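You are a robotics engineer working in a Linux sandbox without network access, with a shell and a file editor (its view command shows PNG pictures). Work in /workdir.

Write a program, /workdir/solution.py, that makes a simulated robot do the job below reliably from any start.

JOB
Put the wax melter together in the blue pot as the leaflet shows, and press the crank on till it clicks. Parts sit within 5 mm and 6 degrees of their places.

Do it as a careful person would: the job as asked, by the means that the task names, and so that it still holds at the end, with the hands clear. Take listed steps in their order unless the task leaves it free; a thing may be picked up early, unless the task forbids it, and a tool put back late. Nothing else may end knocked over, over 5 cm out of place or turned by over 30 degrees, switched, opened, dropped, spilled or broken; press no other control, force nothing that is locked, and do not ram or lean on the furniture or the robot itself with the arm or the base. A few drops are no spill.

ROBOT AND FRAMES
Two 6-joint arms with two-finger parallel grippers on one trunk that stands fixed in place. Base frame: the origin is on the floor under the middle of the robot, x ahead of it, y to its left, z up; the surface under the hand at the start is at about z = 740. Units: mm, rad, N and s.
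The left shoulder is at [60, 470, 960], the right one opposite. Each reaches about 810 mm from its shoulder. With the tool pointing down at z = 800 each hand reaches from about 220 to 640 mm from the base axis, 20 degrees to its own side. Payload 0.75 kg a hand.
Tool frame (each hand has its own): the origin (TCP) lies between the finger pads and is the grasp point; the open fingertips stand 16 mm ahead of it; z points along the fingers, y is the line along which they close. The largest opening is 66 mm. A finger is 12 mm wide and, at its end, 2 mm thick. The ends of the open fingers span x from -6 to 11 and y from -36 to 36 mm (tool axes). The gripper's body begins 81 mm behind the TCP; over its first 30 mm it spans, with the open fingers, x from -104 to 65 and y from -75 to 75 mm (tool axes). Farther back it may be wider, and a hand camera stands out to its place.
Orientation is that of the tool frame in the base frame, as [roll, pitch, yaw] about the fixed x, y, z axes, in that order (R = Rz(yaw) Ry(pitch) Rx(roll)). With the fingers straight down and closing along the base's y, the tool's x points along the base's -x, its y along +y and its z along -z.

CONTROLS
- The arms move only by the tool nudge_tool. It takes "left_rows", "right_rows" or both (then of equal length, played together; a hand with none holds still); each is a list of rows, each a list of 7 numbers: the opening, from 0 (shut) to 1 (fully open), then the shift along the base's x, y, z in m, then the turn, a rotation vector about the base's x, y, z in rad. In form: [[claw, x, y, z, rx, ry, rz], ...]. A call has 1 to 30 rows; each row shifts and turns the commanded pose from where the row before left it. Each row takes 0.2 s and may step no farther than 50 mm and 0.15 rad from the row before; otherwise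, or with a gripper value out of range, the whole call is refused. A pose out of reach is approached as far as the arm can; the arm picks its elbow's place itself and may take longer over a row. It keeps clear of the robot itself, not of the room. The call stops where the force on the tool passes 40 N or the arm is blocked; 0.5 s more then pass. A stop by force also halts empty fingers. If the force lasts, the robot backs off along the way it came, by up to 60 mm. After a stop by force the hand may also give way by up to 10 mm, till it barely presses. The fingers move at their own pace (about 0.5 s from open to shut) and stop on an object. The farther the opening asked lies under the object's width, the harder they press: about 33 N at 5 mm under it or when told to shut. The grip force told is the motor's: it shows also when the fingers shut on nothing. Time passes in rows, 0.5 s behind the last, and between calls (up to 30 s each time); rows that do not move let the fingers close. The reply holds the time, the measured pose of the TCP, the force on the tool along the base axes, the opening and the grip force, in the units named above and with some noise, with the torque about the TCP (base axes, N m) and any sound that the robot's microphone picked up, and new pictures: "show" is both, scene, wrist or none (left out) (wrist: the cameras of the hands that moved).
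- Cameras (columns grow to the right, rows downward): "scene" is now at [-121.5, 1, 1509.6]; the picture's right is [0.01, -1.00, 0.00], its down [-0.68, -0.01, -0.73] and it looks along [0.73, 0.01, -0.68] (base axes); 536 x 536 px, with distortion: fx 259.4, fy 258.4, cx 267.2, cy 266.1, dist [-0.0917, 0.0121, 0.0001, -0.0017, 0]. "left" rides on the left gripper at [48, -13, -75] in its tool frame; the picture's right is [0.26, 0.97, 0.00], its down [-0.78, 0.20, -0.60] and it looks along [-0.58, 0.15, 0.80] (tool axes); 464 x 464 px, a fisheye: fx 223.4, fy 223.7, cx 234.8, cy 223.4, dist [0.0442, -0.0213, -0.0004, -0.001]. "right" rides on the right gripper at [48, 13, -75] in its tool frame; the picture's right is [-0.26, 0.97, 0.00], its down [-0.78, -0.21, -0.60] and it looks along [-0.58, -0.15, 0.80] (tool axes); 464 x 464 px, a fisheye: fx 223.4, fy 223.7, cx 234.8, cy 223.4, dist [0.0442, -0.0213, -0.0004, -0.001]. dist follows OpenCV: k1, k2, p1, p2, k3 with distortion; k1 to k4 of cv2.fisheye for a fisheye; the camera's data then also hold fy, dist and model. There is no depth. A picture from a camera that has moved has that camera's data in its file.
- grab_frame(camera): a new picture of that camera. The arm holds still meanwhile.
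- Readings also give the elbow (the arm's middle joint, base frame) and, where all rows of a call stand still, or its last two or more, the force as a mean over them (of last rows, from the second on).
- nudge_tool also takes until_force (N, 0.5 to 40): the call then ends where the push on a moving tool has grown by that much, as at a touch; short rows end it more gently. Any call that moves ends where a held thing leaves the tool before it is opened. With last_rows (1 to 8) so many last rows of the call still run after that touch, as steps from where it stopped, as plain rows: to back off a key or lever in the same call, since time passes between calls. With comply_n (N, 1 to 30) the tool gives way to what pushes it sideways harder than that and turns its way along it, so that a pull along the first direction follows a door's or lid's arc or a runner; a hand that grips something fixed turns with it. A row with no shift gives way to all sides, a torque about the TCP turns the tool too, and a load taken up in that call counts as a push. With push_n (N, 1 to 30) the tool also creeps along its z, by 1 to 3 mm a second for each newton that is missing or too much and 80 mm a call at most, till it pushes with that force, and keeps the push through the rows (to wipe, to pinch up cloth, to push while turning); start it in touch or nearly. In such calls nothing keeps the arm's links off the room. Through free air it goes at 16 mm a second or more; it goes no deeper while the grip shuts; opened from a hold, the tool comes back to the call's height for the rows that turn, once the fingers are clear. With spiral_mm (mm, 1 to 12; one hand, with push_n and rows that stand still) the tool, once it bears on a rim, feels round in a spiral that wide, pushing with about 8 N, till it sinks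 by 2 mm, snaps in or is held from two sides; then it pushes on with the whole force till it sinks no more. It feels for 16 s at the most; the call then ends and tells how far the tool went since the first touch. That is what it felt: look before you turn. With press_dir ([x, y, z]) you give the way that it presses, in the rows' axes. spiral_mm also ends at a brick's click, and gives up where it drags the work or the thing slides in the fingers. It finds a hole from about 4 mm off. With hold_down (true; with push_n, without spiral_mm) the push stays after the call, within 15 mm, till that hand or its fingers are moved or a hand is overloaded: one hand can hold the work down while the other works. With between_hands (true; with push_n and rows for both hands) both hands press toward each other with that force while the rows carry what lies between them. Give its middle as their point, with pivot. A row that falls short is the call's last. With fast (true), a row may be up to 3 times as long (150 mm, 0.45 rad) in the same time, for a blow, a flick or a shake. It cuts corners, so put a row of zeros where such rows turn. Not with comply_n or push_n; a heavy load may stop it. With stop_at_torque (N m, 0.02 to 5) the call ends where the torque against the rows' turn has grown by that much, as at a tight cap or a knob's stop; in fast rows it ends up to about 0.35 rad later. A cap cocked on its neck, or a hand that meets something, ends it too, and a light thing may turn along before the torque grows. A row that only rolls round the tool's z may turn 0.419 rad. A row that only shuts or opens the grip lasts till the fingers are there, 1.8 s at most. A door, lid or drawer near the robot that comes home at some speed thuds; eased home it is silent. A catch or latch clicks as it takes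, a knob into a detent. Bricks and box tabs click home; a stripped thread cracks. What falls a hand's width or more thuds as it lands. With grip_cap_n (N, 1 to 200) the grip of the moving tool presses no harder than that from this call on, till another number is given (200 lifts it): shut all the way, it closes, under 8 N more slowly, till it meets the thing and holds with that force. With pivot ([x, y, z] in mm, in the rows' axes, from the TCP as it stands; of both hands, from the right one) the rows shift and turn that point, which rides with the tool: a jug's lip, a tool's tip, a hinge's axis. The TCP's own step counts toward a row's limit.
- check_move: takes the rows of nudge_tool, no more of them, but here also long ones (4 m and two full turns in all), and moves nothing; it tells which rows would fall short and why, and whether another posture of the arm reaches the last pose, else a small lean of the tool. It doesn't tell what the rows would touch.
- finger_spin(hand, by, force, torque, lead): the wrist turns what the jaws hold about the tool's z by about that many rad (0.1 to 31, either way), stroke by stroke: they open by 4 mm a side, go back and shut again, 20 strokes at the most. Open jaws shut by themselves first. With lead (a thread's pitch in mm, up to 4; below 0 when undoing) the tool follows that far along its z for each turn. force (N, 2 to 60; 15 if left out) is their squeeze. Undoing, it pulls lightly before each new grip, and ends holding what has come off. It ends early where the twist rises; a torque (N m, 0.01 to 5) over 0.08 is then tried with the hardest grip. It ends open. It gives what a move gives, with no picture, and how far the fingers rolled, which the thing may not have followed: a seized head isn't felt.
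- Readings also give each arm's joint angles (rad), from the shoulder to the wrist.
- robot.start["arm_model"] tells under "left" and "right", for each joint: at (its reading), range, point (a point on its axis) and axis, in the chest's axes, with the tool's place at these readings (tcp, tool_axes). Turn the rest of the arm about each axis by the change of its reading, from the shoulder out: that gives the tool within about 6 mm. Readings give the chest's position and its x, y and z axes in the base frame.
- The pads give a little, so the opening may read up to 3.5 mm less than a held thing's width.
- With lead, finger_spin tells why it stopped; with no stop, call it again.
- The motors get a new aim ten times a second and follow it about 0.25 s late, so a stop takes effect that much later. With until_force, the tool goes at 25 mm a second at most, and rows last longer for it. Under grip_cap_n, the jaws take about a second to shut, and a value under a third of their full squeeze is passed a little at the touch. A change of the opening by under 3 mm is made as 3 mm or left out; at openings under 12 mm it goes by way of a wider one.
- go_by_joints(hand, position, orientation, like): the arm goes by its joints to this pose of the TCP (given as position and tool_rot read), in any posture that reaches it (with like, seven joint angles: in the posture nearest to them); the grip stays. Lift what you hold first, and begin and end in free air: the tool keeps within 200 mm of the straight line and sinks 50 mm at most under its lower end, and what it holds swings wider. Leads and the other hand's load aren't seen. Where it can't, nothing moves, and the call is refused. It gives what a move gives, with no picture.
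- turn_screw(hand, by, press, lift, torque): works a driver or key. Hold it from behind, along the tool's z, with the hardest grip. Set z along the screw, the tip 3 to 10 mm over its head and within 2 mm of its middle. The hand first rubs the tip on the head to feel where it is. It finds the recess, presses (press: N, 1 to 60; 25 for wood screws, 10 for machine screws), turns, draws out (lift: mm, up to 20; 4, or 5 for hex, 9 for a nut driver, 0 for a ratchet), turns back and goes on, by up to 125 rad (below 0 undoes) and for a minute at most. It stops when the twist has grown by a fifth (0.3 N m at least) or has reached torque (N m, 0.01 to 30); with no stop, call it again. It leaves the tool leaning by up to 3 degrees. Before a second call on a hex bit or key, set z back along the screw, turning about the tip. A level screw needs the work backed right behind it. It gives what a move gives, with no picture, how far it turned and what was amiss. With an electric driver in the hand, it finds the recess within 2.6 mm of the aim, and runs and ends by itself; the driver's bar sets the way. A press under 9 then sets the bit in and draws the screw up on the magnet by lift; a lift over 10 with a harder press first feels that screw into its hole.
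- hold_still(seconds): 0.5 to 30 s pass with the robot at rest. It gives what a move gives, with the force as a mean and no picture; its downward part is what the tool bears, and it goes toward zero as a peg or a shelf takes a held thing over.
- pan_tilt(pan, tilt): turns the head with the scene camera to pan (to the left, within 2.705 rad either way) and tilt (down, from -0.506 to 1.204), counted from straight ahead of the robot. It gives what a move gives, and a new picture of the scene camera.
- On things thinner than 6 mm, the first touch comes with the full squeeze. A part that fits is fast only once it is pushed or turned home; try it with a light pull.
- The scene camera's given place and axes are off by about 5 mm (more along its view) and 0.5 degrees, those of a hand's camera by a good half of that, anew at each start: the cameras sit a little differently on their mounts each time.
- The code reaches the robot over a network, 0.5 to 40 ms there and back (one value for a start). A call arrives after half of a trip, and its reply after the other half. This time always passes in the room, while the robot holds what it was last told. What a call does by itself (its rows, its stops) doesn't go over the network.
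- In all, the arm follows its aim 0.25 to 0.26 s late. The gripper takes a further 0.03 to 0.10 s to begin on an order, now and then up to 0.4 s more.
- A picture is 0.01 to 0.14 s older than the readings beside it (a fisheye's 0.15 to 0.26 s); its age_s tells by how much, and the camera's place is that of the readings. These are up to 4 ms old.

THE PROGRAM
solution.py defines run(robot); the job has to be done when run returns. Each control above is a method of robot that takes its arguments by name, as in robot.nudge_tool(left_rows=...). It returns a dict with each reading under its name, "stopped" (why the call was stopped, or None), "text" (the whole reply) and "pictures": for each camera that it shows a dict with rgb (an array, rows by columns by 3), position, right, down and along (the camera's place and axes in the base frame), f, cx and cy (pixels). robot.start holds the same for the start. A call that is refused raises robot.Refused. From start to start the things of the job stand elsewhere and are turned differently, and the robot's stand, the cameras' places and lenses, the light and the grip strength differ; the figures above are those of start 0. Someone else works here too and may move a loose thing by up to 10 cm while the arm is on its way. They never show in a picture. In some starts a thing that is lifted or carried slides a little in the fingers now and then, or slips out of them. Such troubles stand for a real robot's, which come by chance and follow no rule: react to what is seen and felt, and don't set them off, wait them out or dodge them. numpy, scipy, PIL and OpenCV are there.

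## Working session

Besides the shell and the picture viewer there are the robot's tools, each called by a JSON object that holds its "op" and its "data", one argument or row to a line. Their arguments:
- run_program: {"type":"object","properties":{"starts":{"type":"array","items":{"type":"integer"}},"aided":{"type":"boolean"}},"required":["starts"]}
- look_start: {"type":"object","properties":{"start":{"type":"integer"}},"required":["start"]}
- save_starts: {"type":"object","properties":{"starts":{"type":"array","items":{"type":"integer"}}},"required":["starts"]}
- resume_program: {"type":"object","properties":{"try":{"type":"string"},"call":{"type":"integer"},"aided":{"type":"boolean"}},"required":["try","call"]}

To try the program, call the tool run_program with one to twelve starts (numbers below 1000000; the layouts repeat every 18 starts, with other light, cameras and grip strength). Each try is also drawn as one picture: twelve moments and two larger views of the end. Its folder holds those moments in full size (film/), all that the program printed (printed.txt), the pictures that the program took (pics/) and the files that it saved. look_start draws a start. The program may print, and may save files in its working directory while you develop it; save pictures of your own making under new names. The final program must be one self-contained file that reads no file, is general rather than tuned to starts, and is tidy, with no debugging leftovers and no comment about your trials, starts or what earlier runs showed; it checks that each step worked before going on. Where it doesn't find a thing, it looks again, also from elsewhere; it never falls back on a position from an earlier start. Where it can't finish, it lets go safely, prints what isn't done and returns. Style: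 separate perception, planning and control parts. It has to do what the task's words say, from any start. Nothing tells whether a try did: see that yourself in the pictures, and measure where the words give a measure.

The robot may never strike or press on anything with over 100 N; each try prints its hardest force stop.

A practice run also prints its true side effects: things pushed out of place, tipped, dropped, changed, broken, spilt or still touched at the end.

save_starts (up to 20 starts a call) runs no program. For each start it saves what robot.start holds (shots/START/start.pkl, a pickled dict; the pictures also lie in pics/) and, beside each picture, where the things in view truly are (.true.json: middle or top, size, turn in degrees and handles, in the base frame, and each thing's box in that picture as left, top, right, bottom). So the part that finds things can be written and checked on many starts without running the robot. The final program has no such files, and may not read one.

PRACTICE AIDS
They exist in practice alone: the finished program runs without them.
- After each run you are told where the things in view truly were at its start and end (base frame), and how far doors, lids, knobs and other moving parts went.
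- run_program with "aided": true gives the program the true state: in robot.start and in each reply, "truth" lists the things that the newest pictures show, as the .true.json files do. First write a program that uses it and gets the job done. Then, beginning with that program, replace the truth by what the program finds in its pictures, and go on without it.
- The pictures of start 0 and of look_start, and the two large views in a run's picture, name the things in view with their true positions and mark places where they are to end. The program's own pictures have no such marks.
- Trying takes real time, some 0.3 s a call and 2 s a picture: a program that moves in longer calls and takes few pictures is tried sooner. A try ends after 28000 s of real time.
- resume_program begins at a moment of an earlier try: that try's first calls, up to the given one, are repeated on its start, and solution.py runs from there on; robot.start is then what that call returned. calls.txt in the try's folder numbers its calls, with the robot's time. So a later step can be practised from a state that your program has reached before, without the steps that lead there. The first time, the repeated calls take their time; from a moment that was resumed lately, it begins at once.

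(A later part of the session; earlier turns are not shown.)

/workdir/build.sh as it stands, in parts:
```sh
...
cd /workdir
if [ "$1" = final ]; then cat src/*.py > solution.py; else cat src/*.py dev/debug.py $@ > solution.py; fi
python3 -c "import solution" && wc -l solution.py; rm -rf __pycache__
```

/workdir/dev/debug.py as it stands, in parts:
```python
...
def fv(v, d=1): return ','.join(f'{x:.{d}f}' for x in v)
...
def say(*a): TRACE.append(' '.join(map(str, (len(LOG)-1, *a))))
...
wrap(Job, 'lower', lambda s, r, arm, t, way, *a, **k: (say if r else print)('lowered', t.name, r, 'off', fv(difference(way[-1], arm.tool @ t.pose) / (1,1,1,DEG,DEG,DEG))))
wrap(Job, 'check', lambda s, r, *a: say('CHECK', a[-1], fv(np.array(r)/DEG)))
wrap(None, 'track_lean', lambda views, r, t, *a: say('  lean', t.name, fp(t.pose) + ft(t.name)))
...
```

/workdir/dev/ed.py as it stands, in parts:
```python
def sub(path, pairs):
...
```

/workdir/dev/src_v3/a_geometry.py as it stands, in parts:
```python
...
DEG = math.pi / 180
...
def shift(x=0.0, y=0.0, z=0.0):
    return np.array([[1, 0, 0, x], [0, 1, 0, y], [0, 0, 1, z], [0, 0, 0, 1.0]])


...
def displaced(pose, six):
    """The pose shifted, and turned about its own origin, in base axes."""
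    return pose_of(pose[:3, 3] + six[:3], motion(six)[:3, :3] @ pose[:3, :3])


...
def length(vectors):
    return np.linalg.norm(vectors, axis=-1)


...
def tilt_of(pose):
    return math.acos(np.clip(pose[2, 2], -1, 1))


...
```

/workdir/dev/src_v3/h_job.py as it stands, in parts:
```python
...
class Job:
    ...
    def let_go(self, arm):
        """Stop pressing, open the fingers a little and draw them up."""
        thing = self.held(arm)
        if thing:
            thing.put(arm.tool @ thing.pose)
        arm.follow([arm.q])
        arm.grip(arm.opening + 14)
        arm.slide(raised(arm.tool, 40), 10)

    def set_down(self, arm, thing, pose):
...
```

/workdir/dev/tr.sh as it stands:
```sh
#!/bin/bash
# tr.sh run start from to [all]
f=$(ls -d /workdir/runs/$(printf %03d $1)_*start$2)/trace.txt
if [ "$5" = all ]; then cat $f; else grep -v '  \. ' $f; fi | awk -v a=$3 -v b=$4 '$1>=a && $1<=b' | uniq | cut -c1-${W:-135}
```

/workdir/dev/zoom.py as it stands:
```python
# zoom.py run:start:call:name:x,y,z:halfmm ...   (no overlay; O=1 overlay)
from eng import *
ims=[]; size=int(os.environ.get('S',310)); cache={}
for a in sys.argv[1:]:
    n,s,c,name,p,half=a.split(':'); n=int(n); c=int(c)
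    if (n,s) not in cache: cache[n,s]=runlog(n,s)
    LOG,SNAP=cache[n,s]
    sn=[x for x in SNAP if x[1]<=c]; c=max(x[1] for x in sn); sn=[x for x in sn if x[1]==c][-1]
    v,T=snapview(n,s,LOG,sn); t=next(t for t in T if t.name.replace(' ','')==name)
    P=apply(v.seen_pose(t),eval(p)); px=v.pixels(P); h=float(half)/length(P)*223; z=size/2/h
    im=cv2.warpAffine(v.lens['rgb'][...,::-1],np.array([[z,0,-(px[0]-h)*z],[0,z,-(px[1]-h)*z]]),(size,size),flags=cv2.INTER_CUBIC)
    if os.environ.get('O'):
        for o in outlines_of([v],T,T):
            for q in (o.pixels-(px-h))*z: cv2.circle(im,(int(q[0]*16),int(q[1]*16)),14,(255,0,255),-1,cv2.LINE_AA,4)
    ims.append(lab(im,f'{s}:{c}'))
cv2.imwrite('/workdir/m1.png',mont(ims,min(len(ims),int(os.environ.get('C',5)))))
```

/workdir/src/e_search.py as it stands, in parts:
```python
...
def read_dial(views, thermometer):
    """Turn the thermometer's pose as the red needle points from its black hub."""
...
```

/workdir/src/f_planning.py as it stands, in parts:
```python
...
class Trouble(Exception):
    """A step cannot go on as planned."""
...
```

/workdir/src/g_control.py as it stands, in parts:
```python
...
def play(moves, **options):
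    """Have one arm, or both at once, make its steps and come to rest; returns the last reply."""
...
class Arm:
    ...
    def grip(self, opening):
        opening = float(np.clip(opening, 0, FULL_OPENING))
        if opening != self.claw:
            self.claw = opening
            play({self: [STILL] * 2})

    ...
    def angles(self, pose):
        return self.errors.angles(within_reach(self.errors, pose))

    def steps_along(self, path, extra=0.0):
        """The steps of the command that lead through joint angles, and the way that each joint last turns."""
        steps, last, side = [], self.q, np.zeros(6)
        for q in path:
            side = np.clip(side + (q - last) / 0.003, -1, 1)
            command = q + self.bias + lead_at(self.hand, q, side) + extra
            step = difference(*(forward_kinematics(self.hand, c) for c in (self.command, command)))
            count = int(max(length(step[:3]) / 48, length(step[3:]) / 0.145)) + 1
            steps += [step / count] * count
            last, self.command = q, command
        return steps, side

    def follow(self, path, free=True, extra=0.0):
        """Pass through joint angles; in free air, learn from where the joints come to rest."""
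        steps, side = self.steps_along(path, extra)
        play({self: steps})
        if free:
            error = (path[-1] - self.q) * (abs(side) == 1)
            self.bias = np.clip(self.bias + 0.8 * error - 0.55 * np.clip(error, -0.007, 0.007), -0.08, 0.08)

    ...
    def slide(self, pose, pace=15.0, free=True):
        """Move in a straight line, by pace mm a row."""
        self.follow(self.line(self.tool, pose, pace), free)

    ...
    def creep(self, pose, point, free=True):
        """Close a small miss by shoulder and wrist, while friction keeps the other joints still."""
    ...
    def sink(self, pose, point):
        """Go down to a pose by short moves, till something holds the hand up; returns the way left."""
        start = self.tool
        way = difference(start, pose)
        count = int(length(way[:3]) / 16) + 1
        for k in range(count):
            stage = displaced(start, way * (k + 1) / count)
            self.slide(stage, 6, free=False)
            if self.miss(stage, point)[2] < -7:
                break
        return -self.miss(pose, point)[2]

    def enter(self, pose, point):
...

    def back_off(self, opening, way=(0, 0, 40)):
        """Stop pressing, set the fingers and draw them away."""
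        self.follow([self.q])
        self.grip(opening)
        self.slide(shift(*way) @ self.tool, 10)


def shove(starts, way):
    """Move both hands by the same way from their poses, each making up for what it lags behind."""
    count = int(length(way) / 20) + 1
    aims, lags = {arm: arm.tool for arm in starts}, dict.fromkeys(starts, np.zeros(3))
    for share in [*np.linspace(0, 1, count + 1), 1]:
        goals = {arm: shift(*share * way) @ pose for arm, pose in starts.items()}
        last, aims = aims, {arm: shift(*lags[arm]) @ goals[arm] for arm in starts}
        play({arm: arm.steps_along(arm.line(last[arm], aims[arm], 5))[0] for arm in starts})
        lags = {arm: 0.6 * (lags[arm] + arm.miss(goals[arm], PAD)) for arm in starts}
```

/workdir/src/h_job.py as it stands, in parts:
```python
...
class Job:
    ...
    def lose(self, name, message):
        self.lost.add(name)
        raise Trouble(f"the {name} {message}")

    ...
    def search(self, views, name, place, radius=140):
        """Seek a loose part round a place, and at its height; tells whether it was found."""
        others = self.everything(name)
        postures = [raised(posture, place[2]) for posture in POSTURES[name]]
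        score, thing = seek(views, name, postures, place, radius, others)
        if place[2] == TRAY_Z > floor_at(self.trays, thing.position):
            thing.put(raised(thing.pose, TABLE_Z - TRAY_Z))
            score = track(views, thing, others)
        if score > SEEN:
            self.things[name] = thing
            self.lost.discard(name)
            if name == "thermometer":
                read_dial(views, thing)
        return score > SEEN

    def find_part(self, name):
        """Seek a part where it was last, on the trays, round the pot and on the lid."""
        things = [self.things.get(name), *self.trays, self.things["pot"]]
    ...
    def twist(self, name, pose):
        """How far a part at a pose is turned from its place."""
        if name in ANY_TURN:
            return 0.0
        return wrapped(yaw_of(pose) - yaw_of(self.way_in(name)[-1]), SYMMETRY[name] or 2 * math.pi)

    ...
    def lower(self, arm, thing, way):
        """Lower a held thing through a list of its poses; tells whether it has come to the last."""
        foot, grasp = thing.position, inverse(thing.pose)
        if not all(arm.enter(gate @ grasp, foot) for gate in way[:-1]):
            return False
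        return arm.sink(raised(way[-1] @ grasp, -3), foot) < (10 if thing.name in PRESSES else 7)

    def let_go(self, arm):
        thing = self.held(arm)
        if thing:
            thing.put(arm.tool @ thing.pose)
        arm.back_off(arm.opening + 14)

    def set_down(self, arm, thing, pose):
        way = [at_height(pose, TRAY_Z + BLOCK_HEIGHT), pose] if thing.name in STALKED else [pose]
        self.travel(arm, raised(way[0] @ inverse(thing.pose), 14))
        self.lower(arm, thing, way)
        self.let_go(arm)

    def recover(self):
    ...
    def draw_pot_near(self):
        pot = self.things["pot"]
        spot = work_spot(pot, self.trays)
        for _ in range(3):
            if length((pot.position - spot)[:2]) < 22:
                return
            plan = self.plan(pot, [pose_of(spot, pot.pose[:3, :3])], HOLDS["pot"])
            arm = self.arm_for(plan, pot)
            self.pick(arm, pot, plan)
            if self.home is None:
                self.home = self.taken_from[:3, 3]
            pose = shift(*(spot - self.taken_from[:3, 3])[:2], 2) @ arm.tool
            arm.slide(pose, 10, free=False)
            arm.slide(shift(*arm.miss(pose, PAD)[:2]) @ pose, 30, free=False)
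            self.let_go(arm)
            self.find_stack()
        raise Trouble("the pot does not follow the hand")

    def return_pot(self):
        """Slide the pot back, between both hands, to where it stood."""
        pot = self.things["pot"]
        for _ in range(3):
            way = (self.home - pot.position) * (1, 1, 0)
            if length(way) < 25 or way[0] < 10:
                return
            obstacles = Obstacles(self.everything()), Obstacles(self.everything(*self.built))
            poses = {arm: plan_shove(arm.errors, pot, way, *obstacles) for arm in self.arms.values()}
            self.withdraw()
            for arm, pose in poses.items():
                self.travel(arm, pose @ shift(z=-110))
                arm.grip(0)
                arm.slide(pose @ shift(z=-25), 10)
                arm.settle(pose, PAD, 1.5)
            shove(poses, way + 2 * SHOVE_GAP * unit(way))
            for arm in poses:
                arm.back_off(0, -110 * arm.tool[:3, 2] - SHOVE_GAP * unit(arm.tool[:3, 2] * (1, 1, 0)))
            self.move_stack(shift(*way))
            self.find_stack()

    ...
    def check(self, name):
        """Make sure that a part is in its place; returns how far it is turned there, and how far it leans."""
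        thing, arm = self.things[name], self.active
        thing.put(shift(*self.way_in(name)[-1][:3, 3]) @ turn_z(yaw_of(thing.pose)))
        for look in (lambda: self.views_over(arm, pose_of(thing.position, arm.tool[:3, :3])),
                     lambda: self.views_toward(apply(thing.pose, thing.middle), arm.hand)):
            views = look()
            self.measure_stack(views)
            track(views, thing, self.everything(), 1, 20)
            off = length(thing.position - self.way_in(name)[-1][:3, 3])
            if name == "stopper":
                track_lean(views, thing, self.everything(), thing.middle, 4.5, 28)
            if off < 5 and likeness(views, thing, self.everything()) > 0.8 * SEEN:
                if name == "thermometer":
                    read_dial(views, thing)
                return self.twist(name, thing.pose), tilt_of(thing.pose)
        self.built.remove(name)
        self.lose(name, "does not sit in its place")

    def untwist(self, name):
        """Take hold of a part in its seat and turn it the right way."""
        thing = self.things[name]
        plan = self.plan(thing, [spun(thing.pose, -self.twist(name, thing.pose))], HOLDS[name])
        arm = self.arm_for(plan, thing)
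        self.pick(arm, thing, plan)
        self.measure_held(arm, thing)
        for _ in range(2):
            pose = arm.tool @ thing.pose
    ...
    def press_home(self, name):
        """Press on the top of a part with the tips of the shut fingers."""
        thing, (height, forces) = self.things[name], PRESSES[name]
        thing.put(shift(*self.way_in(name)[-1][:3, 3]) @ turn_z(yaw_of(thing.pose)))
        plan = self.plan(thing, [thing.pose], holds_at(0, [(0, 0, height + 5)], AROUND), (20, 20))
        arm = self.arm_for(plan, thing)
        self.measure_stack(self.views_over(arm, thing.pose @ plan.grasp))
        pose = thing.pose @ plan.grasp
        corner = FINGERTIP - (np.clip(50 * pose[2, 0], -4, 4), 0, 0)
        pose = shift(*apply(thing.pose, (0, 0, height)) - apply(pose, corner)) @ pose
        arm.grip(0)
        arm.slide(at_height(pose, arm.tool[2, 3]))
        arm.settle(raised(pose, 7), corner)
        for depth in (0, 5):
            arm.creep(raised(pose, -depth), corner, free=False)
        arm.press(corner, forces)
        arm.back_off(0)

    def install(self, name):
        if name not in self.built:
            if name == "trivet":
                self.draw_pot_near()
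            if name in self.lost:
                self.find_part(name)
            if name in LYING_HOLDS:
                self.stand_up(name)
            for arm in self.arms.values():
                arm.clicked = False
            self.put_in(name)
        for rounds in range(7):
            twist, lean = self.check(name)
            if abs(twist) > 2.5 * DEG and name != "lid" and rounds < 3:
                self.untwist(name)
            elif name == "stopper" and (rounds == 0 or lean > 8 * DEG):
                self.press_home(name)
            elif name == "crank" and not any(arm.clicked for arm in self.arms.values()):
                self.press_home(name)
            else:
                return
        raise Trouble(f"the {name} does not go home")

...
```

```bash
cd /workdir && W=150 dev/tr.sh 11 27 276 286 all | grep -v see; W=150 dev/tr.sh 11 27 311 324 all | grep -v see; W=150 dev/tr.sh 11 27 333 348 all | grep -v see; cd dev; S=330 C=3 python zoom.py 11:27:258:strainer:0,0,30:40 11:27:275:strainer:0,0,30:40 11:27:310:strainer:0,0,30:40 11:27:325:strainer:0,0,30:40 11:27:327:strainer:0,0,30:40 11:27:263:stopper:0,0,10:30
```

```text
276    . l slide<settle at 437.3,-15.8,921.5 e 2.4,-0.0,14.3 eq -5,-10,-26,5,17,-5 bias -1,-23,27,-1,-16,2 F 9,-13,0 w 12.2
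277    . l slide<settle at 436.6,-14.0,907.2 e 1.6,1.8,-0.0 eq -4,-6,13,1,-7,2 bias 0,-21,20,-2,-14,2 F 4,-5,2 w 12.2
278    . l creep<settle at 435.2,-16.7,908.9 e -0.0,-1.2,1.6 eq 1,-1,-2,-0,-3,-0 bias 0,-21,20,-2,-14,2 F 5,-6,-2 w 12.2
279    . l creep<settle at 435.4,-15.4,909.8 e 0.2,0.2,2.5 eq -1,-5,1,2,0,-3 bias 0,-21,20,-2,-14,2 F -6,8,-1 w 12.2
280    . l creep<settle at 435.7,-16.3,910.6 e 0.5,-0.8,3.3 eq 1,-2,-5,-3,1,-0 bias 0,-21,20,-2,-14,2 F -0,-0,0 w 12.2
281    . l creep<settle at 435.8,-16.4,908.7 e 0.6,-0.8,1.4 eq -0,-5,5,-0,-9,0 bias 0,-20,20,-2,-11,2 F 3,-6,2 w 12.2
282    . l creep<enter at 435.1,-15.8,906.9 e -0.1,-0.1,4.7 eq 0,-6,-4,1,5,-1 bias 0,-20,20,-2,-11,2 F -7,10,-0 w 12.2
283    . l creep<enter at 436.4,-17.2,904.4 e 1.1,-1.4,8.1 eq -0,-16,5,0,-9,-2 bias 0,-20,20,-2,-11,2 F 0,-0,2 w 12.2
284    . l creep<enter at 435.4,-15.7,899.2 e 0.1,0.1,3.9 eq -0,-9,5,1,-2,-1 bias 0,-20,20,-2,-11,2 F -7,10,0 w 12.2
284 enter True off 0.1,0.0,-4.1
285 PRINT ! ['stopped in row 3 (left hand): the force on the tool passed its limit at 40 N (the readings are from after the stop); the commanded pose 
285 PRINT Trouble: a move was stopped: stopped in row 3 (left hand): the force on the tool passed its limit at 40 N (the readings are from after the s
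311    . l slide<settle at 435.1,-14.1,907.5 e 1.4,1.1,0.8 eq -4,2,-6,5,6,-4 bias -1,-24,13,1,-11,-0 F 10,-13,0 w 12.5
312    . l creep<settle at 433.0,-14.9,906.7 e -1.1,0.0,0.0 eq -0,-2,4,5,0,2 bias -1,-24,13,-0,-11,-0 F -3,4,-1 w 12.5
313    . l creep<settle at 433.8,-15.9,912.5 e -0.3,-1.0,5.8 eq 0,-2,-16,4,13,-5 bias -1,-24,13,-1,-17,-0 F -4,6,-1 w 12.5
314    . l creep<settle at 434.9,-16.3,909.7 e 0.8,-1.2,3.0 eq -0,-6,2,1,-8,2 bias -1,-23,13,-2,-17,-1 F -4,5,1 w 12.5
315    . l creep<settle at 434.1,-15.2,907.0 e -0.0,-0.2,0.3 eq -0,9,-18,2,14,-6 bias -1,-26,13,-2,-24,-1 F -6,8,-0 w 12.5
316    . l creep<enter at 435.4,-17.4,904.8 e 1.0,-2.1,3.2 eq 0,-2,-4,1,-7,-0 bias -1,-26,13,-2,-24,-1 F -7,9,0 w 12.5
317    . l creep<enter at 435.7,-18.1,899.8 e 1.2,-2.7,4.1 eq 0,3,-19,2,2,1 bias -1,-26,13,-2,-24,-1 F -5,6,0 w 12.5
318    . l creep<enter at 436.3,-17.8,898.6 e 1.8,-2.2,3.9 eq -0,2,-15,-0,-0,-5 bias -1,-26,13,-2,-24,-1 F -9,13,-0 w 12.5
318 enter True off 2.0,-2.5,-4.1
319    . l slide<sink at 435.8,-16.9,897.5 e 2.0,-1.8,6.2 eq -3,1,-21,5,8,-8 bias -1,-26,13,-2,-24,-1 F 10,-14,0 w 12.5
319 lowered stopper True off 2.1,-2.2,3.2,-0.7,-0.2,-0.2
320    . l back_off<let_go at 436.8,-19.3,905.2 e 1.0,-2.4,7.7 eq 0,-3,-18,2,6,2 bias -1,-26,13,-2,-24,-1 F -6,8,-2 w 12.5
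322    . l slide<back_off at 438.2,-21.3,951.5 e 1.0,-2.0,6.2 eq -0,-10,2,2,-12,-7 bias -1,-21,13,-2,-19,1 F -8,12,-2 w 26.5
323    . l swing<travel at 416.0,-49.7,951.9 e -1.6,-2.3,1.5 eq 2,-4,3,5,-8,-4 bias -2,-20,12,-3,-16,2 F 8,-14,2 w 26.5
333 grip -> 0.0 24.3
334    . r slide<press_home at 439.3,-13.8,940.8 e 2.0,-2.7,-2.6 eq -4,-7,23,-4,-14,-2 bias -0,-9,8,2,-6,3 F 10,14,1 w 0.0
335    . r slide<settle at 440.1,-12.4,910.6 e 2.8,-1.3,1.0 eq -3,4,-11,-5,6,1 bias 1,-9,13,3,-8,2 F 11,12,1 w 0.0
336    . r creep<settle at 438.2,-11.5,910.4 e 0.7,-0.3,0.8 eq -0,-2,2,-3,-2,-1 bias 1,-9,13,4,-7,3 F -3,-4,-1 w 0.0
337    . r creep<press_home at 438.3,-9.8,907.6 e 0.8,1.3,5.1 eq -0,-5,-6,2,-0,-2 bias 1,-9,13,4,-7,3 F -6,-6,5 w 0.0
338    . r creep<press_home at 438.5,-8.9,907.2 e 0.9,2.1,9.7 eq 0,-6,-19,3,10,-2 bias 1,-9,13,4,-7,3 F -8,-9,5 w 0.0
339    . r press<press_home at 438.3,-9.6,906.7 e -0.2,-0.7,-0.5 eq -1,3,-4,3,7,0 bias 1,-9,13,4,-7,3 F -5,-5,9 w 0.0
340    . r press<press_home at 438.2,-10.4,906.5 e -0.3,-1.5,-0.6 eq -3,0,1,4,6,-1 bias 1,-9,13,4,-7,3 F 6,6,15 w 0.0
341    . r back_off<press_home at 439.8,-8.6,912.6 e 1.6,1.9,6.1 eq -0,2,-23,0,9,-0 bias 1,-9,13,4,-7,3 F 4,4,3 w 0.0
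341 grip -> 0.0 23.9
342    . r slide<back_off at 439.9,-7.6,954.0 e 0.1,1.0,1.4 eq 0,7,-17,2,7,1 bias 1,-10,23,4,-9,3 F -10,-10,-2 w 0.0
343    . r swing<travel at 413.2,19.5,946.8 e -2.8,0.9,-3.7 eq 4,20,-28,0,23,-5 bias -0,-22,41,4,-24,4 F 8,12,1 w 0.0
346    . r swing<travel at 445.6,-50.4,947.8 e 0.2,-3.3,-2.6 eq -4,-13,32,1,-19,3 bias 1,-16,20,3,-13,3 F 10,11,1 w 66.0
347   lean stopper (435.0,-21.8,868.3 y4.7 t27.7) T[433.0,-20.0,858 y-34 t25]
347 CHECK stopper 0.0,27.7
347 PLAN stopper right cost 1.1 lean 8 q 0.90,0.84,0.78,-0.05,1.41,0.46 > 0.90,0.84,0.78,-0.05,1.41,0.46 goal (430.6,-14.3,863.6 y4.7 t0.0)
348    . r swing<travel at 452.3,-46.5,952.1 e 2.4,-1.6,2.3 eq -6,-6,3,2,-6,0 bias 2,-15,19,3,-11,3 F -9,-10,-3 w 66.0
```

View /workdir/m1.png

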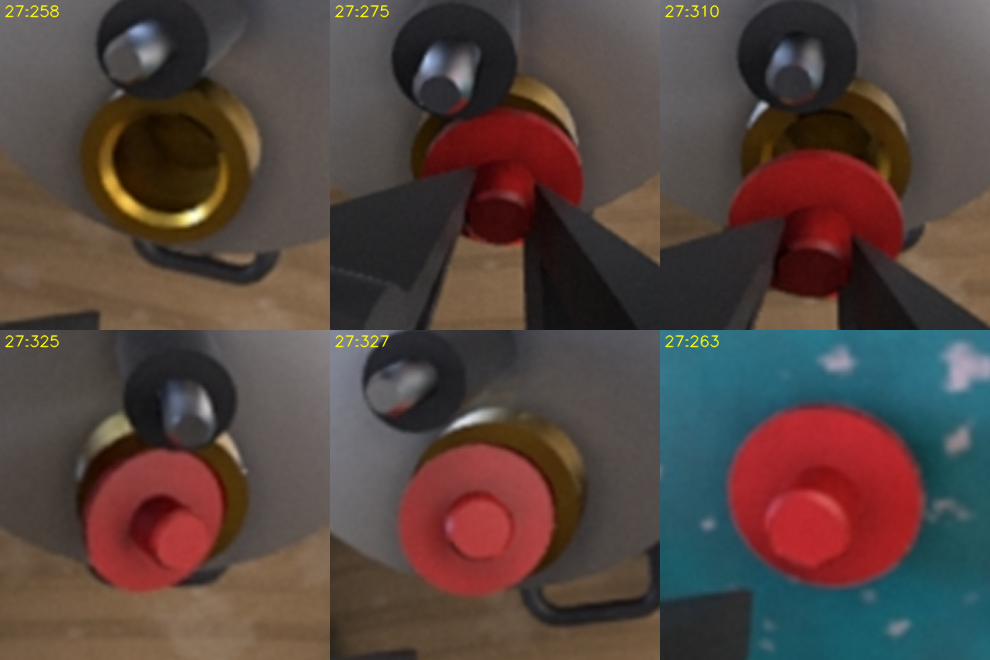

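```bash
cd /workdir && W=150 dev/tr.sh 11 39 40 150 | grep -v "see wax pot 0.0" | head -50; echo; W=150 dev/tr.sh 11 41 192 222; echo; W=150 dev/tr.sh 11 29 260 312 | grep -v "see wax\|see pot\|see lid"
```

```text
44   seek lid 0.81 (459.3,-279.1,744.4 y-2.7 t0.4) T[462.0,-281.0,744 y-3 t0]
44   seek stirrer 0.64 (339.4,-262.7,748.6 y-0.9 t0.3) T[343.0,-265.0,749 y-3 t0]
44   seek thermometer 0.65 (335.0,-354.3,748.7 y0.0 t0.6) T[339.0,-356.0,748 y-3 t1]
44   dial (335.0,-354.3,748.7 y-1.8 t0.6) T[339.0,-356.0,748 y-3 t1]
44   seek crank 0.78 (492.7,-387.6,753.8 y11.7 t87.4) T[465.0,-377.0,741 y-40 t88]
48   seek pot 0.73 (463.3,-66.8,740.9 y158.3 t0.4) T[466.2,-69.1,740 y158 t0]
48 found pot (470.9,-74.8,740.1 y157.2 t0.2) T[466.2,-69.1,740 y158 t0]
48 found wax pot (521.0,305.7,744.4 y0.2 t0.0) T[513.0,309.0,744 y-6 t0]
48 found trivet (376.2,256.4,744.2 y174.0 t0.0) T[370.0,259.0,744 y-6 t0]
48 found strainer (495.4,195.7,743.9 y0.2 t0.0) T[488.0,199.0,744 y-132 t0]
48 found stopper (372.8,368.0,743.9 y0.2 t0.0) T[366.0,370.0,744 y-6 t0]
48 found lid (462.4,-287.3,744.4 y-4.1 t0.1) T[462.0,-281.0,744 y-3 t0]
48 found stirrer (343.7,-268.5,748.6 y-3.4 t0.3) T[343.0,-265.0,749 y-3 t0]
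48 found thermometer (337.0,-359.8,748.9 y-3.0 t0.7) T[339.0,-356.0,748 y-3 t1]
48 found crank (492.8,-396.6,753.2 y10.1 t87.5) T[465.0,-377.0,741 y-40 t88]
48 found block (341.7,-298.5,744.2 y-4.1 t0.1) T[342.0,-295.0,744 y-3 t0]
48 left -0.5,0.1,-0.3,1.9,-1.9,2.1 -0.9,0.5,-1.9
48 right -1.9,-0.1,0.1,2.3,1.2,1.3 -1.9,-0.1,-0.7
48 PLAN pot right cost 2.4 lean 0 q 0.67,0.85,1.03,-0.04,1.25,0.23 > 0.94,0.66,1.37,-0.04,1.09,0.50 goal (338.9,-10.8,740.1 y157.2 t0.2)
52   see pot 0.70 (471.0,-75.1,740.6 y157.1 t0.2) T[466.2,-69.1,740 y158 t0]
59 grip -> 1.9 32.6
70   seek pot 0.73 (351.6,3.5,739.5 y141.6 t0.3) T[344.8,6.4,740 y143 t0]
70   see pot 0.73 (351.6,3.5,739.5 y141.6 t0.3) T[344.8,6.4,740 y143 t0]
71 PLAN trivet left cost 1.8 lean 0 q 0.64,0.51,1.95,-0.04,0.72,-1.08 > 1.05,0.96,1.03,-0.04,1.19,-1.24 goal (351.6,3.5,744.5 y141.6 t0.0)
76   see pot 0.65 (350.9,1.5,740.9 y142.1 t0.0) T[344.8,6.4,740 y143 t0]
81   see trivet 0.84 (377.6,256.3,745.3 y173.8 t0.5) T[370.0,259.0,744 y-6 t0]
87 grip -> 9.1 33.2
92 held trivet 0.80 shift -0.7,-0.3,0.1 turn 0.4,0.8,-0.4 (349.0,1.5,843.0 y142.7 t0.9) T[343.0,6.0,841 y-37 t0]
96 enter True off -0.8,1.0,-8.7
101 lowered trivet True off 0.0,0.3,0.2,0.2,0.1,-0.1
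110   see pot 0.67 (350.4,1.8,741.5 y142.2 t0.2) T[344.8,6.4,740 y143 t0]
110   see trivet 0.64 (350.9,2.1,746.4 y142.1 t0.3) T[345.0,7.0,745 y-38 t0]
110   see trivet 0.63 (352.2,3.5,748.1 y141.9 t0.2) T[345.0,7.0,745 y-38 t0]
110 CHECK trivet -0.3,0.2
110 PLAN wax pot left cost 2.7 lean 0 q 0.47,0.63,1.40,-0.04,1.15,0.04 > 1.13,0.84,0.95,-0.04,1.39,0.04 goal (350.4,1.8,761.5 y-37.8 t0.0)
115   see pot 0.70 (350.1,3.2,741.1 y142.4 t0.3) T[344.8,6.4,740 y143 t0]
115   see trivet 0.67 (350.6,3.5,746.2 y141.9 t0.3) T[345.0,7.0,745 y-38 t0]
121   see wax pot 0.65 (521.0,306.2,745.1 y0.2 t0.2) T[513.0,309.0,744 y-6 t0]
126 grip -> 2.9 32.8
127 PRINT ! ['stopped in row 6 (left hand): the held thing left the tool; the commanded pose is now the measured one']
127 PRINT Trouble: a move was stopped: stopped in row 6 (left hand): the held thing left the tool; the commanded pose is now the measured one
136   seek wax pot 0.70 (518.3,304.7,744.5 y0.0 t0.1) T[511.0,308.0,744 y-7 t0]
136 PLAN wax pot left cost 2.7 lean 0 q 0.48,0.62,1.41,-0.04,1.15,0.04 > 1.13,0.83,0.96,-0.04,1.39,0.04 goal (350.2,3.1,761.1 y-37.6 t0.0)
141   see pot 0.70 (350.3,2.9,741.3 y142.4 t0.1) T[344.8,6.4,740 y143 t0]
141   see trivet 0.64 (350.4,2.9,746.3 y141.9 t0.1) T[345.0,7.0,745 y-38 t0]
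147   see wax pot 0.64 (518.3,304.9,745.2 y-0.0 t0.3) T[511.0,308.0,744 y-7 t0]

195   see lid 0.89 (469.3,-275.7,744.2 y-2.3 t0.2) T[463.0,-277.0,744 y-3 t0]
200 grip -> 19.5 33.1
201 PRINT ! ['stopped in row 6 (right hand): the held thing left the tool; the commanded pose is now the measured one']
201 PRINT Trouble: a move was stopped: stopped in row 6 (right hand): the held thing left the tool; the commanded pose is now the measured one
210   seek lid 0.89 (468.4,-277.6,743.6 y-2.2 t0.2) T[462.0,-278.0,744 y-3 t0]
210 PLAN lid right cost 1.6 lean 0 q 0.42,0.59,1.66,0.02,0.92,2.05 > 1.01,0.73,1.01,0.02,1.43,-0.47 goal (339.6,-11.7,849.4 y176.3 t0.0)
214   see pot 0.57 (338.2,-10.1,741.2 y177.2 t0.2) T[334.0,-11.6,740 y177 t0]
214   see wax pot 0.72 (339.4,-11.6,761.3 y-25.7 t0.1) T[334.0,-12.0,760 y-39 t0]
214   see stirrer 0.69 (339.3,-11.9,765.2 y178.1 t0.2) T[334.0,-12.0,764 y-2 t0]
214   lean stirrer (339.2,-12.5,766.0 y178.0 t0.3) T[334.0,-12.0,764 y-2 t0]
220   see lid 0.88 (468.3,-276.6,744.1 y-2.2 t0.2) T[462.0,-278.0,744 y-3 t0]

263   see stopper 0.73 (426.7,359.9,742.2 y0.2 t0.0) T[424.0,356.0,744 y-1 t0]
269 grip -> 24.5 27.1
269 PRINT Trouble: the fingers have met more than the stopper's hold
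272 PLAN stopper left cost 4.5 lean 17 q 0.28,0.37,2.20,0.14,0.28,-0.21 > 0.93,0.88,0.76,0.03,1.22,-0.02 goal (434.6,-32.5,864.7 y-32.7 t0.0)
277   see stopper 0.75 (429.7,356.9,742.5 y0.2 t0.2) T[427.0,353.0,744 y-5 t0]
283 grip -> 12.2 27.2
288 held stopper 0.64 shift 0.9,0.9,0.5 turn 0.5,0.2,-0.6 (436.2,-31.8,889.6 y-32.1 t0.6) T[432.0,-36.0,887 y-40 t1]
288   see strainer 0.45 (434.8,-32.6,841.7 y11.9 t0.2) T[430.0,-35.0,839 y176 t0]
292 PRINT ! ['stopped in row 2 (left hand): the held thing left the tool; the commanded pose is now the measured one']
292 PRINT Trouble: a move was stopped: stopped in row 2 (left hand): the held thing left the tool; the commanded pose is now the measured one
301   see stopper 0.70 (433.7,-32.3,865.1 y-32.8 t0.4) T[430.0,-35.0,863 y-44 t2]
301   see stopper 0.71 (433.7,-32.4,865.0 y-32.8 t0.4) T[430.0,-35.0,863 y-44 t2]
301   lean stopper (434.3,-32.6,864.6 y-32.8 t2.7) T[430.0,-35.0,863 y-44 t2]
301 CHECK stopper 0.0,2.7
302 PLAN stopper right cost 0.9 lean 4 q 0.85,0.88,0.71,0.04,1.53,-0.97 > 0.85,0.88,0.71,0.04,1.53,-0.97 goal (434.5,-32.6,865.2 y-32.8 t0.0)
306   see stopper 0.74 (433.0,-34.1,864.3 y-32.9 t0.6) T[430.0,-35.0,863 y-44 t2]
307 grip -> 0.0 20.1
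```

```bash
cd /workdir && cat src/e_search.py
```

```text
def has_colour(colours, name):
    hue, saturation, value = np.moveaxis(cv2.cvtColor(colours, cv2.COLOR_RGB2HSV), -1, 0)
    if name in ("grey", "white"):
        return (saturation < 0.25) & (value > (0.6 if name == "white" else 0))
    middle, width, least = {"teal": (185, 21, 0.2), "blue": (222, 14, 0.35),
                            "red": (355, 18, 0.25), "brass": (60, 25, 0.3)}[name]
    return (abs(wrapped(hue - middle, 360)) < width) & (saturation > least)


def grid(*spans):
    """All combinations of steps, for each axis given as (half width, step)."""
    axes = [np.arange(-int(half / step), int(half / step) + 1) * step for half, step in spans]
    points = np.array(list(itertools.product(*axes)), float)
    return np.pad(points, ((0, 0), (0, 3 - len(spans))))


def edge_scores(outline, shifts):
    """How well the picture's edges run along an outline, for each shift of its thing."""
    view, thing = outline.view, outline.thing
    some = np.unique(np.linspace(0, len(outline) - 1, 90).astype(int))
    pixels = view.project(apply(thing.pose, outline.points[some]) + shifts[:, None], thing.holder)
    x, y = outline.across[some].T
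    along = (sample(view.grain, pixels) * np.column_stack([x * x - y * y, 2 * x * y])).sum(axis=2)
    return along @ outline.weight[some] / outline.weight[some].sum()


def paint_scores(views, thing, others, shifts):
    """The share of a thing's painted points that show their colour, for each shift."""
    shares = []
    for colour, points in PAINT.get(thing.name, [])[:len(thing.solids)]:
        good, total = np.full(len(shifts), 0.5), 1
        for view in views:
            seen = apply(view.seen_pose(thing), points)
            clear = view.in_frame(view.pixels(seen)) & ~view.hidden(seen, set(others) - {thing})
            if clear.any():
                spots = apply(thing.pose, points[clear]) + shifts[:, None]
                good += has_colour(view.colours(view.project(spots, thing.holder)), colour).sum(axis=1)
                total += clear.sum()
        shares.append(good / total)
    return np.mean(shares, axis=0) if shares else np.ones(len(shifts))


def shift_scores(views, things, shifts, others):
    """How well things, the first one's colour included, fit the views after each shift."""
    good, total = np.zeros(len(shifts)), 10.0
    for outline in outlines_of(views, things, others):
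        good += edge_scores(outline, shifts) * outline.weight.sum()
        total += outline.weight.sum()
    return (good / total + 0.3) * (paint_scores(views, things[0], others, shifts) + 0.3)


def best_shift(views, thing, pose, shifts, others):
    """The score and the pose of the best fitting of the shifts from a pose."""
    thing.put(pose, holder=thing.holder)
    scores = shift_scores(views, [thing], shifts, others)
    return scores.max(), shift(*shifts[scores.argmax()]) @ pose


def best_pose(views, thing, poses, others, shifts=np.zeros((1, 3))):
    """The best fitting of some poses and of the shifts from them."""
    return max((best_shift(views, thing, pose, shifts, others) for pose in poses), key=lambda find: find[0])[1]


def strongest(finds, count, apart):
    """The poses of the best of the (score, pose) pairs that lie apart from each other."""
    chosen = []
    for _, pose in sorted(finds, key=lambda find: -find[0]):
        gaps = (length(difference(pose, other) * (1, 1, 1, 50, 50, 50)) for other in chosen)
        if len(chosen) < count and all(gap > apart for gap in gaps):
            chosen.append(pose)
    return chosen


def likeness(views, thing, others=()):
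    """How well a thing's edges and colours show where it is taken to be, 0 to 1."""
    paint = paint_scores(views, thing, others, np.zeros((1, 3)))[0]
    return agreement(views, thing, others) * min(1.0, 0.3 + paint)


def turns_near(thing, reach):
    """Its pose at each degree within reach, if its edges tell how it is turned."""
    reach = reach if SYMMETRY[thing.name] or is_lying(thing.pose) else 0
    return [spun(thing.pose, degrees * DEG) for degrees in sorted(range(-reach, reach + 1), key=abs)]


def loosen(thing, pose, mm, height, tilt):
    """Put a resting thing at pose, with some play in the ways that it can move."""
    if is_lying(pose):
        play = loose((mm, mm, 1.5), 5)
    else:
        play = loose((mm, mm, height), (tilt, tilt, 3 if SYMMETRY[thing.name] else 0.01))
    thing.put(pose, play, pivot=apply(pose, thing.middle))


def track(views, thing, others, mm=12, degrees=9):
    """Fit a resting thing that is within so many mm and degrees of its pose; returns its likeness."""
    if mm > 3:
        thing.put(best_pose(views, thing, [thing.pose], others, grid((mm, 1.5), (mm, 1.5))))
    pose = best_pose(views, thing, turns_near(thing, degrees), others, grid(*[(min(mm, 3), 1)] * 2))
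    loosen(thing, pose, 3, 0.7, 0.8 if thing.name in STALKED else 0.3)
    fit(views, [thing], [thing.play], others)
    return likeness(views, thing, others)


def track_lean(views, thing, others, pivot, mm, degrees):
    """Fit a thing that may lean in its seat, about a point of its own, within so many mm and degrees."""
    about, step = shift(*pivot), degrees / 4
    poses = [thing.pose @ about @ motion(np.pad(lean * DEG, (3, 0))) @ inverse(about)
             for lean in sorted(grid((degrees, step), (degrees, step)), key=length)]
    pose = best_pose(views, thing, poses, others, grid(*[(mm, mm / 3)] * 3))
    thing.put(pose, loose(mm / 3, (step, step, 2 if SYMMETRY[thing.name] else 0.01)), pivot=apply(pose, pivot))
    fit(views, [thing], [thing.play], others, (4, 3, 2))


def track_stack(views, things, heights, others):
    """Fit things that rest on one another at known heights: as one, then those on show each by itself."""
    for thing, z in zip(things, heights):
        thing.put(at_height(upright(thing.pose @ shift(*thing.middle)) @ shift(*-thing.middle), z))
    shown = [thing for thing in things if thing.name in BULKY or thing is things[-1]]
    shifts = grid((10.5, 1.5), (10.5, 1.5))
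    moved = shift(*shifts[shift_scores(views, shown, shifts, others).argmax()])
    together, pivot = loose((3, 3, 2), (0.3, 0.3, 2)), things[0].position + (0, 0, POT_HEIGHT)
    for thing in things:
        thing.put(moved @ thing.pose, together, pivot=pivot)
    fit(views, shown, [together], others, (5, 4, 3, 2))
    for thing in things:
        play = loose((0.6, 0.6, 0.15), (0.1, 0.1, 0.3 if SYMMETRY[thing.name] else 0.01))
        thing.put(thing.pose, play, pivot=apply(thing.pose, thing.middle))
    fit(views, shown, [thing.play for thing in shown], others, (3, 2, 2))


def pivoted(pose, axis, reach, step):
    """A pose in the tool frame, turned about the pads by each step within reach degrees."""
    return [shift(*PAD) @ motion(np.pad(axis, (3, 0)) * degrees * DEG) @ shift(*-PAD) @ pose
            for degrees in sorted(range(-reach, reach + 1, step), key=abs)]


def track_held(view, thing, others):
    """Fit a thing in the fingers, where it may have turned, slid or swung; returns its likeness."""
    def fitted(pose):
        turns = pivoted(pose, pose[:3, 2], 20 if SYMMETRY[thing.name] else 0, 1)
        pose = best_pose([view], thing, turns, others, grid((2, 1), (1, 1)))
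        thing.put(pose, loose((1.5, 0.7, 1.5), (1, 2, 2)), view.hand, PAD)
        fit([view], [thing], [thing.play], others, (7, 5, 4, 3, 2))
        return likeness([view], thing, others), thing.pose

    expected = thing.pose
    score, pose = fitted(expected)
    if score < 0.6:
        swings = pivoted(expected, (0, 1, 0), 30, 3)
        slid = fitted(best_pose([view], thing, swings, others, grid((9, 1.5), (1, 1), (12, 1.5))))
        if slid[0] > score + 0.07:
            score, pose = slid
    thing.put(pose, holder=view.hand)
    return score


def seek(views, name, postures, centre, radius, others=()):
    """Search a level square for a thing; returns its likeness and the thing.

    In each posture its round part is sought first, tile by tile, and then its turn.
    """
    tile, found = 50.0, []
    for posture in postures:
        key, finds = Thing(name, posture, SHAPES[name][:1]), []
        spots = [best_shift(views, key, shift(*centre[:2]) @ shift(*corner) @ posture,
                            grid((tile / 2, 2.5), (tile / 2, 2.5)), others)
                 for corner in grid((radius + tile / 2, tile), (radius + tile / 2, tile))]
        top = max(score for score, _ in spots)
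        period, span = (2 * math.pi, (24, 3)) if is_lying(posture) else (SYMMETRY[name] or DEG, (6, 2))
        for spot in strongest([s for s in spots if s[0] > 0.8 * top], 2, 20):
            finds += [best_shift(views, Thing(name, spot), spot @ inverse(posture) @ turn_z(yaw) @ posture,
                                 grid(span, span), others)
                      for yaw in np.arange(0, period, 6 * DEG)]
        things = [Thing(name, pose) for pose in strongest(finds, 3, 12)]
        found += [(track(views, thing, others), thing) for thing in things]
        if max(score for score, _ in found) > 0.72:
            break
    return max(found, key=lambda find: find[0])


def patches(view, colour, z, least_area):
    """The outlines, on the level z, of the large patches of a colour."""
    step = 3.0
    x, y = np.meshgrid(np.arange(120, 950, step), np.arange(-800, 800, step))
    pixels = view.project(np.dstack([x, y, np.full_like(x, z)]))
    mask = (has_colour(view.colours(pixels), colour) & view.in_frame(pixels)).astype(np.uint8)
    mask = cv2.morphologyEx(mask, cv2.MORPH_OPEN, np.ones((3, 3), np.uint8))
    mask = cv2.morphologyEx(mask, cv2.MORPH_CLOSE, np.ones((7, 7), np.uint8))
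    contours = cv2.findContours(mask, cv2.RETR_EXTERNAL, cv2.CHAIN_APPROX_NONE)[0]
    hulls = [(cv2.convexHull(c)[:, 0] * step + (120, -800)).astype(np.float32) for c in contours]
    return sorted((h for h in hulls if cv2.contourArea(h) > least_area), key=cv2.contourArea)[::-1]


def find_trays(view):
    """The teal trays that the head's camera sees, from left to right."""
    trays = []
    for patch in patches(view, "teal", TABLE_Z + 12, 45000)[:2]:
        centre, (width, depth), angle = cv2.minAreaRect(patch)
        tray = Thing("tray", shift(*centre, TABLE_Z) @ turn_z((angle + 90 * (depth > width)) * DEG))
        fit([view], [tray], [tray.play], reaches=(4, 3, 2), by_tint=True)
        trays.append(tray)
    return sorted(trays, key=lambda tray: -tray.position[1])


def find_pot(view):
    """The blue pot as the head's camera sees it, or None."""
    for patch in patches(view, "blue", TABLE_Z + POT_HEIGHT / 2, 9000)[:1]:
        return seek([view], "pot", [shift(z=TABLE_Z)], cv2.minAreaRect(patch)[0], 20)[1]
    return None


def find_block(views, stirrer, thermometer, others):
    """The wooden block in which these two stand."""
    line = unit((thermometer.position - stirrer.position)[:2])
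    block = Thing("block", shift(*(stirrer.position[:2] + 30 * line), TRAY_Z) @ turn_z(bearing(line) + math.pi / 2))
    fit(views, [block], [block.play], others)
    return block


def has_strayed(view, pot):
    """Whether the head's camera shows the pot's blue beside the place where it should be."""
    regions = []
    for margin in (16, 110):
        corners = view.project(pot.position + np.vstack([ring(POT_RADIUS + margin, z) for z in (0, POT_HEIGHT)]))
        hull = cv2.convexHull(np.round(corners).astype(np.int32))
        regions.append(cv2.fillConvexPoly(np.zeros(view.image.shape[:2], np.uint8), hull, 1))
    stray = has_colour(view.image, "blue") * (regions[1] - regions[0])
    return cv2.morphologyEx(stray, cv2.MORPH_OPEN, np.ones((3, 3), np.uint8)).sum() > 60


def calibrate_mount(views):
    """Find how a hand's camera sits from where the fingers show in its pictures."""
    shifts = grid((8, 1), (8, 1), (8, 2))
    scores = sum(edge_scores(outline, shifts) for view in views
                 for outline in outlines_of([view], view.fingers, []))
    mount = views[0].errors.mount
    mount.value[:3] -= shifts[scores.argmax()] @ views[0].mount[:3, :3]
    fit(views, [], [mount], reaches=(4, 3, 2), fingers=True)


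def dial_colours(view, thermometer, points):
    """Red, green and blue at points (x, y) of the thermometer's dial, and where it is hidden."""
    seen = apply(view.seen_pose(thermometer), np.dstack([points, np.full(points.shape[:2], DIAL_Z)]))
    hidden = view.hidden(seen.reshape(-1, 3), []).reshape(points.shape[:2])
    return (*np.moveaxis(view.colours(view.pixels(seen)), -1, 0), hidden)


def read_dial(views, thermometer):
    """Turn the thermometer's pose as the red needle points from its black hub."""
    square = np.dstack(np.meshgrid(*[np.arange(-4, 4.1, 0.25)] * 2))
    angles = np.arange(0, 360, 1.5) * DEG
    spokes = np.dstack([-np.sin(angles), np.cos(angles)]).swapaxes(0, 1) * np.arange(3.5, 9.1, 0.5)[:, None]
    redness = np.zeros(len(angles))
    for view in views:
        red = dial_colours(view, thermometer, square)[0]
        dark = np.maximum((red.min() + np.median(red)) / 2 - red, 1e-9)[..., None]
        red, green, blue, hidden = dial_colours(view, thermometer, spokes + (dark * square).sum((0, 1)) / dark.sum())
        tint = 2 * red - green - blue
        redness += ((tint - np.median(tint)) * ~hidden).sum(axis=1)
    around = wrapped(angles - angles[redness.argmax()])
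    weight = np.maximum(redness - 0.4 * redness.max(), 0) * (abs(around) < 0.5)
    needle = angles[redness.argmax()] + around @ weight / (weight.sum() + 1e-12)
    thermometer.put(thermometer.pose @ turn_z(needle), holder=thermometer.holder)
```

```bash
cd /workdir/dev && cp -r ../src src_v4 && python - <<'EOF'
from ed import sub
sub('src/g_control.py',[
('''        """The steps of the command that lead through joint angles, and the way that each joint last turns."""''','''        """The steps of the command that lead through joint angles."""'''),
('        return steps, side\n','        return steps\n'),
('''        steps, side = self.steps_along(path, extra)
        play({self: steps})
        if free:
            error = (path[-1] - self.q) * (abs(side) == 1)
''','''        play({self: self.steps_along(path, extra)})
        if free:
            error = path[-1] - self.q
'''),
('''        count = int(length(way[:3]) / 16) + 1
        for k in range(count):
            stage = displaced(start, way * (k + 1) / count)
            self.slide(stage, 6, free=False)
''','''        count = int(length(way[:3]) / 16) + 1
        for k in range(count):
            stage = displaced(start, way * (k + 1) / count)
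            if length(way[:3]) < 11:
                self.creep(stage, point, free=False)
            else:
                self.slide(stage, 6, free=False)
'''),
('''    def back_off(self, opening, way=(0, 0, 40)):
        """Stop pressing, set the fingers and draw them away."""
        self.follow([self.q])
        self.grip(opening)
        self.slide(shift(*way) @ self.tool, 10)
''','''    def relax(self):
        self.follow([self.q], free=False)

    def back_off(self, way=(0, 0, 40)):
        self.slide(shift(*way) @ self.tool, 10)
'''),
('aims[arm], 5))[0] for arm','aims[arm], 5)) for arm'),
])
sub('src/h_job.py',[
('''        arm.back_off(arm.opening + 14)
''','''        arm.grip(arm.opening + 14)
        arm.back_off()
'''),
('''        self.lower(arm, thing, way)
        self.let_go(arm)
''','''        if not self.lower(arm, thing, way):
            arm.relax()
        self.let_go(arm)
'''),
('''@ pose, 30, free=False)
            self.let_go(arm)
''','''@ pose, 30, free=False)
            arm.relax()
            self.let_go(arm)
'''),
('''                arm.back_off(0, -110''','''                arm.relax()
                arm.back_off(-110'''),
('''        arm.back_off(0)
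''','''        arm.relax()
        arm.back_off()
'''),
('''        """Make sure that a part is in its place; returns how far it is turned there, and how far it leans."""''','''        """Make sure that a part is in its place; returns how far it is turned there."""'''),
('''                if name == "thermometer":
                    read_dial(views, thing)
                return self.twist(name, thing.pose), tilt_of(thing.pose)
        self.built.remove(name)
        self.lose(name, "does not sit in its place")
''','''                break
        else:
            self.built.remove(name)
            self.lose(name, "does not sit in its place")
        if tilt_of(thing.pose) > 12 * DEG:
            self.built.remove(name)
            raise Trouble(f"the {name} sits askew")
        if name == "thermometer":
            read_dial(views, thing)
        return self.twist(name, thing.pose)
'''),
('''            twist, lean = self.check(name)
''','''            twist = self.check(name)
'''),
('(rounds == 0 or lean > 8 * DEG)','(rounds == 0 or tilt_of(self.things[name].pose) > 8 * DEG)'),
])
sub('dev/debug.py',[("say('CHECK', a[-1], fv(np.array(r)/DEG))","say('CHECK', a[-1], fv([r/DEG]))")])
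EOF
cat mock.py | head -80; cd .. && ./build.sh && cd dev && python mock.py 0 9 2>&1 | tail -8
```

```text
# flow + planning test with stubbed perception
import eng,json
from eng import *
G=eng.__dict__
class Rob:
    class Refused(Exception): pass
    def __init__(s,n):
        s.start=pickle.load(open(f'/workdir/shots/{n}/start.pkl','rb')); s.C={}; s.n=0; s.rows=0; s.pics=0; s.w=dict(left=66,right=66)
        for h in SIDE: s.C[h]=forward_kinematics(h,inverse_kinematics(h,read_tool(s.start,h))-np.array([0,14,6,0,1,0])/1000)
        s.q={h:inverse_kinematics(h,read_tool(s.start,h)) for h in SIDE}
    def nudge_tool(s,show=None,**k):
        o=dict(s.start); s.n+=1; s.pics+=bool(show)
        for h in SIDE:
            for r in k.get(h+'_rows',[]):
                s.rows+=1; s.C[h]=displaced(s.C[h],np.array(r[1:])*[1000,1000,1000,1,1,1]); s.w[h]=max(r[0]*66,s.width)
                c=inverse_kinematics(h,s.C[h])
                if c is None: print('   OUT OF REACH',s.n); continue
                s.q[h]=np.clip(s.q[h],c-lead_at(h,c,1),c-lead_at(h,c,-1))
                if abs(c[5])>3.05 or c[4]>2.2 or c[1]>1.25 or abs(c[3])>2.5: print('   LIMIT',s.n,c)
            T=forward_kinematics(h,s.q[h]); o[h+'_position']=T[:3,3]; o[h+'_tool_rot']=Rotation.from_matrix(T[:3,:3]).as_euler('xyz'); o[h+'_gripper_width']=s.w[h]
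        o['stopped']=None; o['text']='snap'; return o
    def grab_frame(s,**k): s.pics+=1; return s.start
    pan_tilt=grab_frame; width=0
for f in ('track','track_held','likeness'): G[f]=lambda *a:1.0
for f in ('track_stack','track_lean','read_dial','has_strayed'): G[f]=lambda *a:False
def survey(s):
    for a in s.arms.values(): s.park(a)
    T={}
    for f in glob.glob(f'/workdir/shots/{N}/**/*.true.json',recursive=True):
        d=json.load(open(f)); d=d if isinstance(d,list) else d.get('things',d)
        for t in d: T[t['name']]=t
    for n,t in true_things(T.values()).items():
        if t.name=='tray': s.trays.append(t)
        else: s.things[t.name]=t
    s.trays.sort(key=lambda t:-t.position[1])
    c=s.things['crank']
    if is_lying(c.pose): c.put(shift(*T['crank']['centre'][:2],753)@turn_z(np.random.RandomState(N).uniform(0,6.28))@turn_x(88*DEG*(1 if N%2 else -1))@shift(26,0,-18))
Job.survey=survey
Job.find_part=lambda s,n: None
Job.find_stack=lambda s: s.views_toward(s.things["pot"].position+(0,0,60))
ps=G["plan_shove"]
def plan_shove(e,pot,way,A,B):
    r=ps(e,pot,way,A,B); tip=apply(r,FINGERTIP); OUT.append(f"S{e.hand[0]} z{tip[2]-737:.0f} l{180-tilt_of(r)/DEG:.0f} a{wrapped(bearing(r[:2,2])-outward(e.hand,pot.position+way/2))/DEG:.0f} c{A.crowding(r):.1f} q{e.angles(r)[5]:.1f}"); return r
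G["plan_shove"]=plan_shove
op=Job.pick
def pick(s,arm,t,g): s.robot.width=g.width; return op(s,arm,t,g)
Job.pick=pick
pl=Job.arm_for
def arm_for(s,p,t):
    r=pl(s,p,t); OUT.append(f'{t.name[:4]} {r.hand[0]} {p.cost:.1f}/{180-tilt_of(p.grasp)/DEG:.0f}'); return r
Job.arm_for=arm_for
for N in map(int,sys.argv[1:]):
    r=Rob(N); j=Job(r); OUT=[]; t0=time.time()
    try: j.work(); j.withdraw()
    except Trouble as e: print('TROUBLE',e)
    print(N,r.n,r.rows,r.pics,'%.0fs'%(time.time()-t0),' | '.join(OUT),flush=True)
1957 solution.py
0 348 1829 62 11s pot l 2.7/0 | triv l 1.8/0 | wax  l 2.7/0 | stir r 0.9/0 | lid r 1.4/0 | stra l 3.7/0 | stop l 2.6/0 | stop r 0.4/4 | ther r 1.8/0 | cran r 7.3/46 | cran r 2.8/0 | Sl z72 l32 a4 c1.3 q1.0 | Sr z44 l25 a0 c0.5 q0.4
9 339 1703 62 6s pot r 3.9/12 | triv l 2.1/0 | wax  l 2.7/0 | stir r 1.4/4 | lid r 2.3/8 | stra l 5.0/23 | stop l 4.7/12 | stop r 1.4/12 | ther r 1.9/0 | cran r 5.7/42 | cran r 3.5/0 | Sl z72 l32 a0 c0.9 q0.4 | Sr z44 l25 a0 c0.5 q0.3
```

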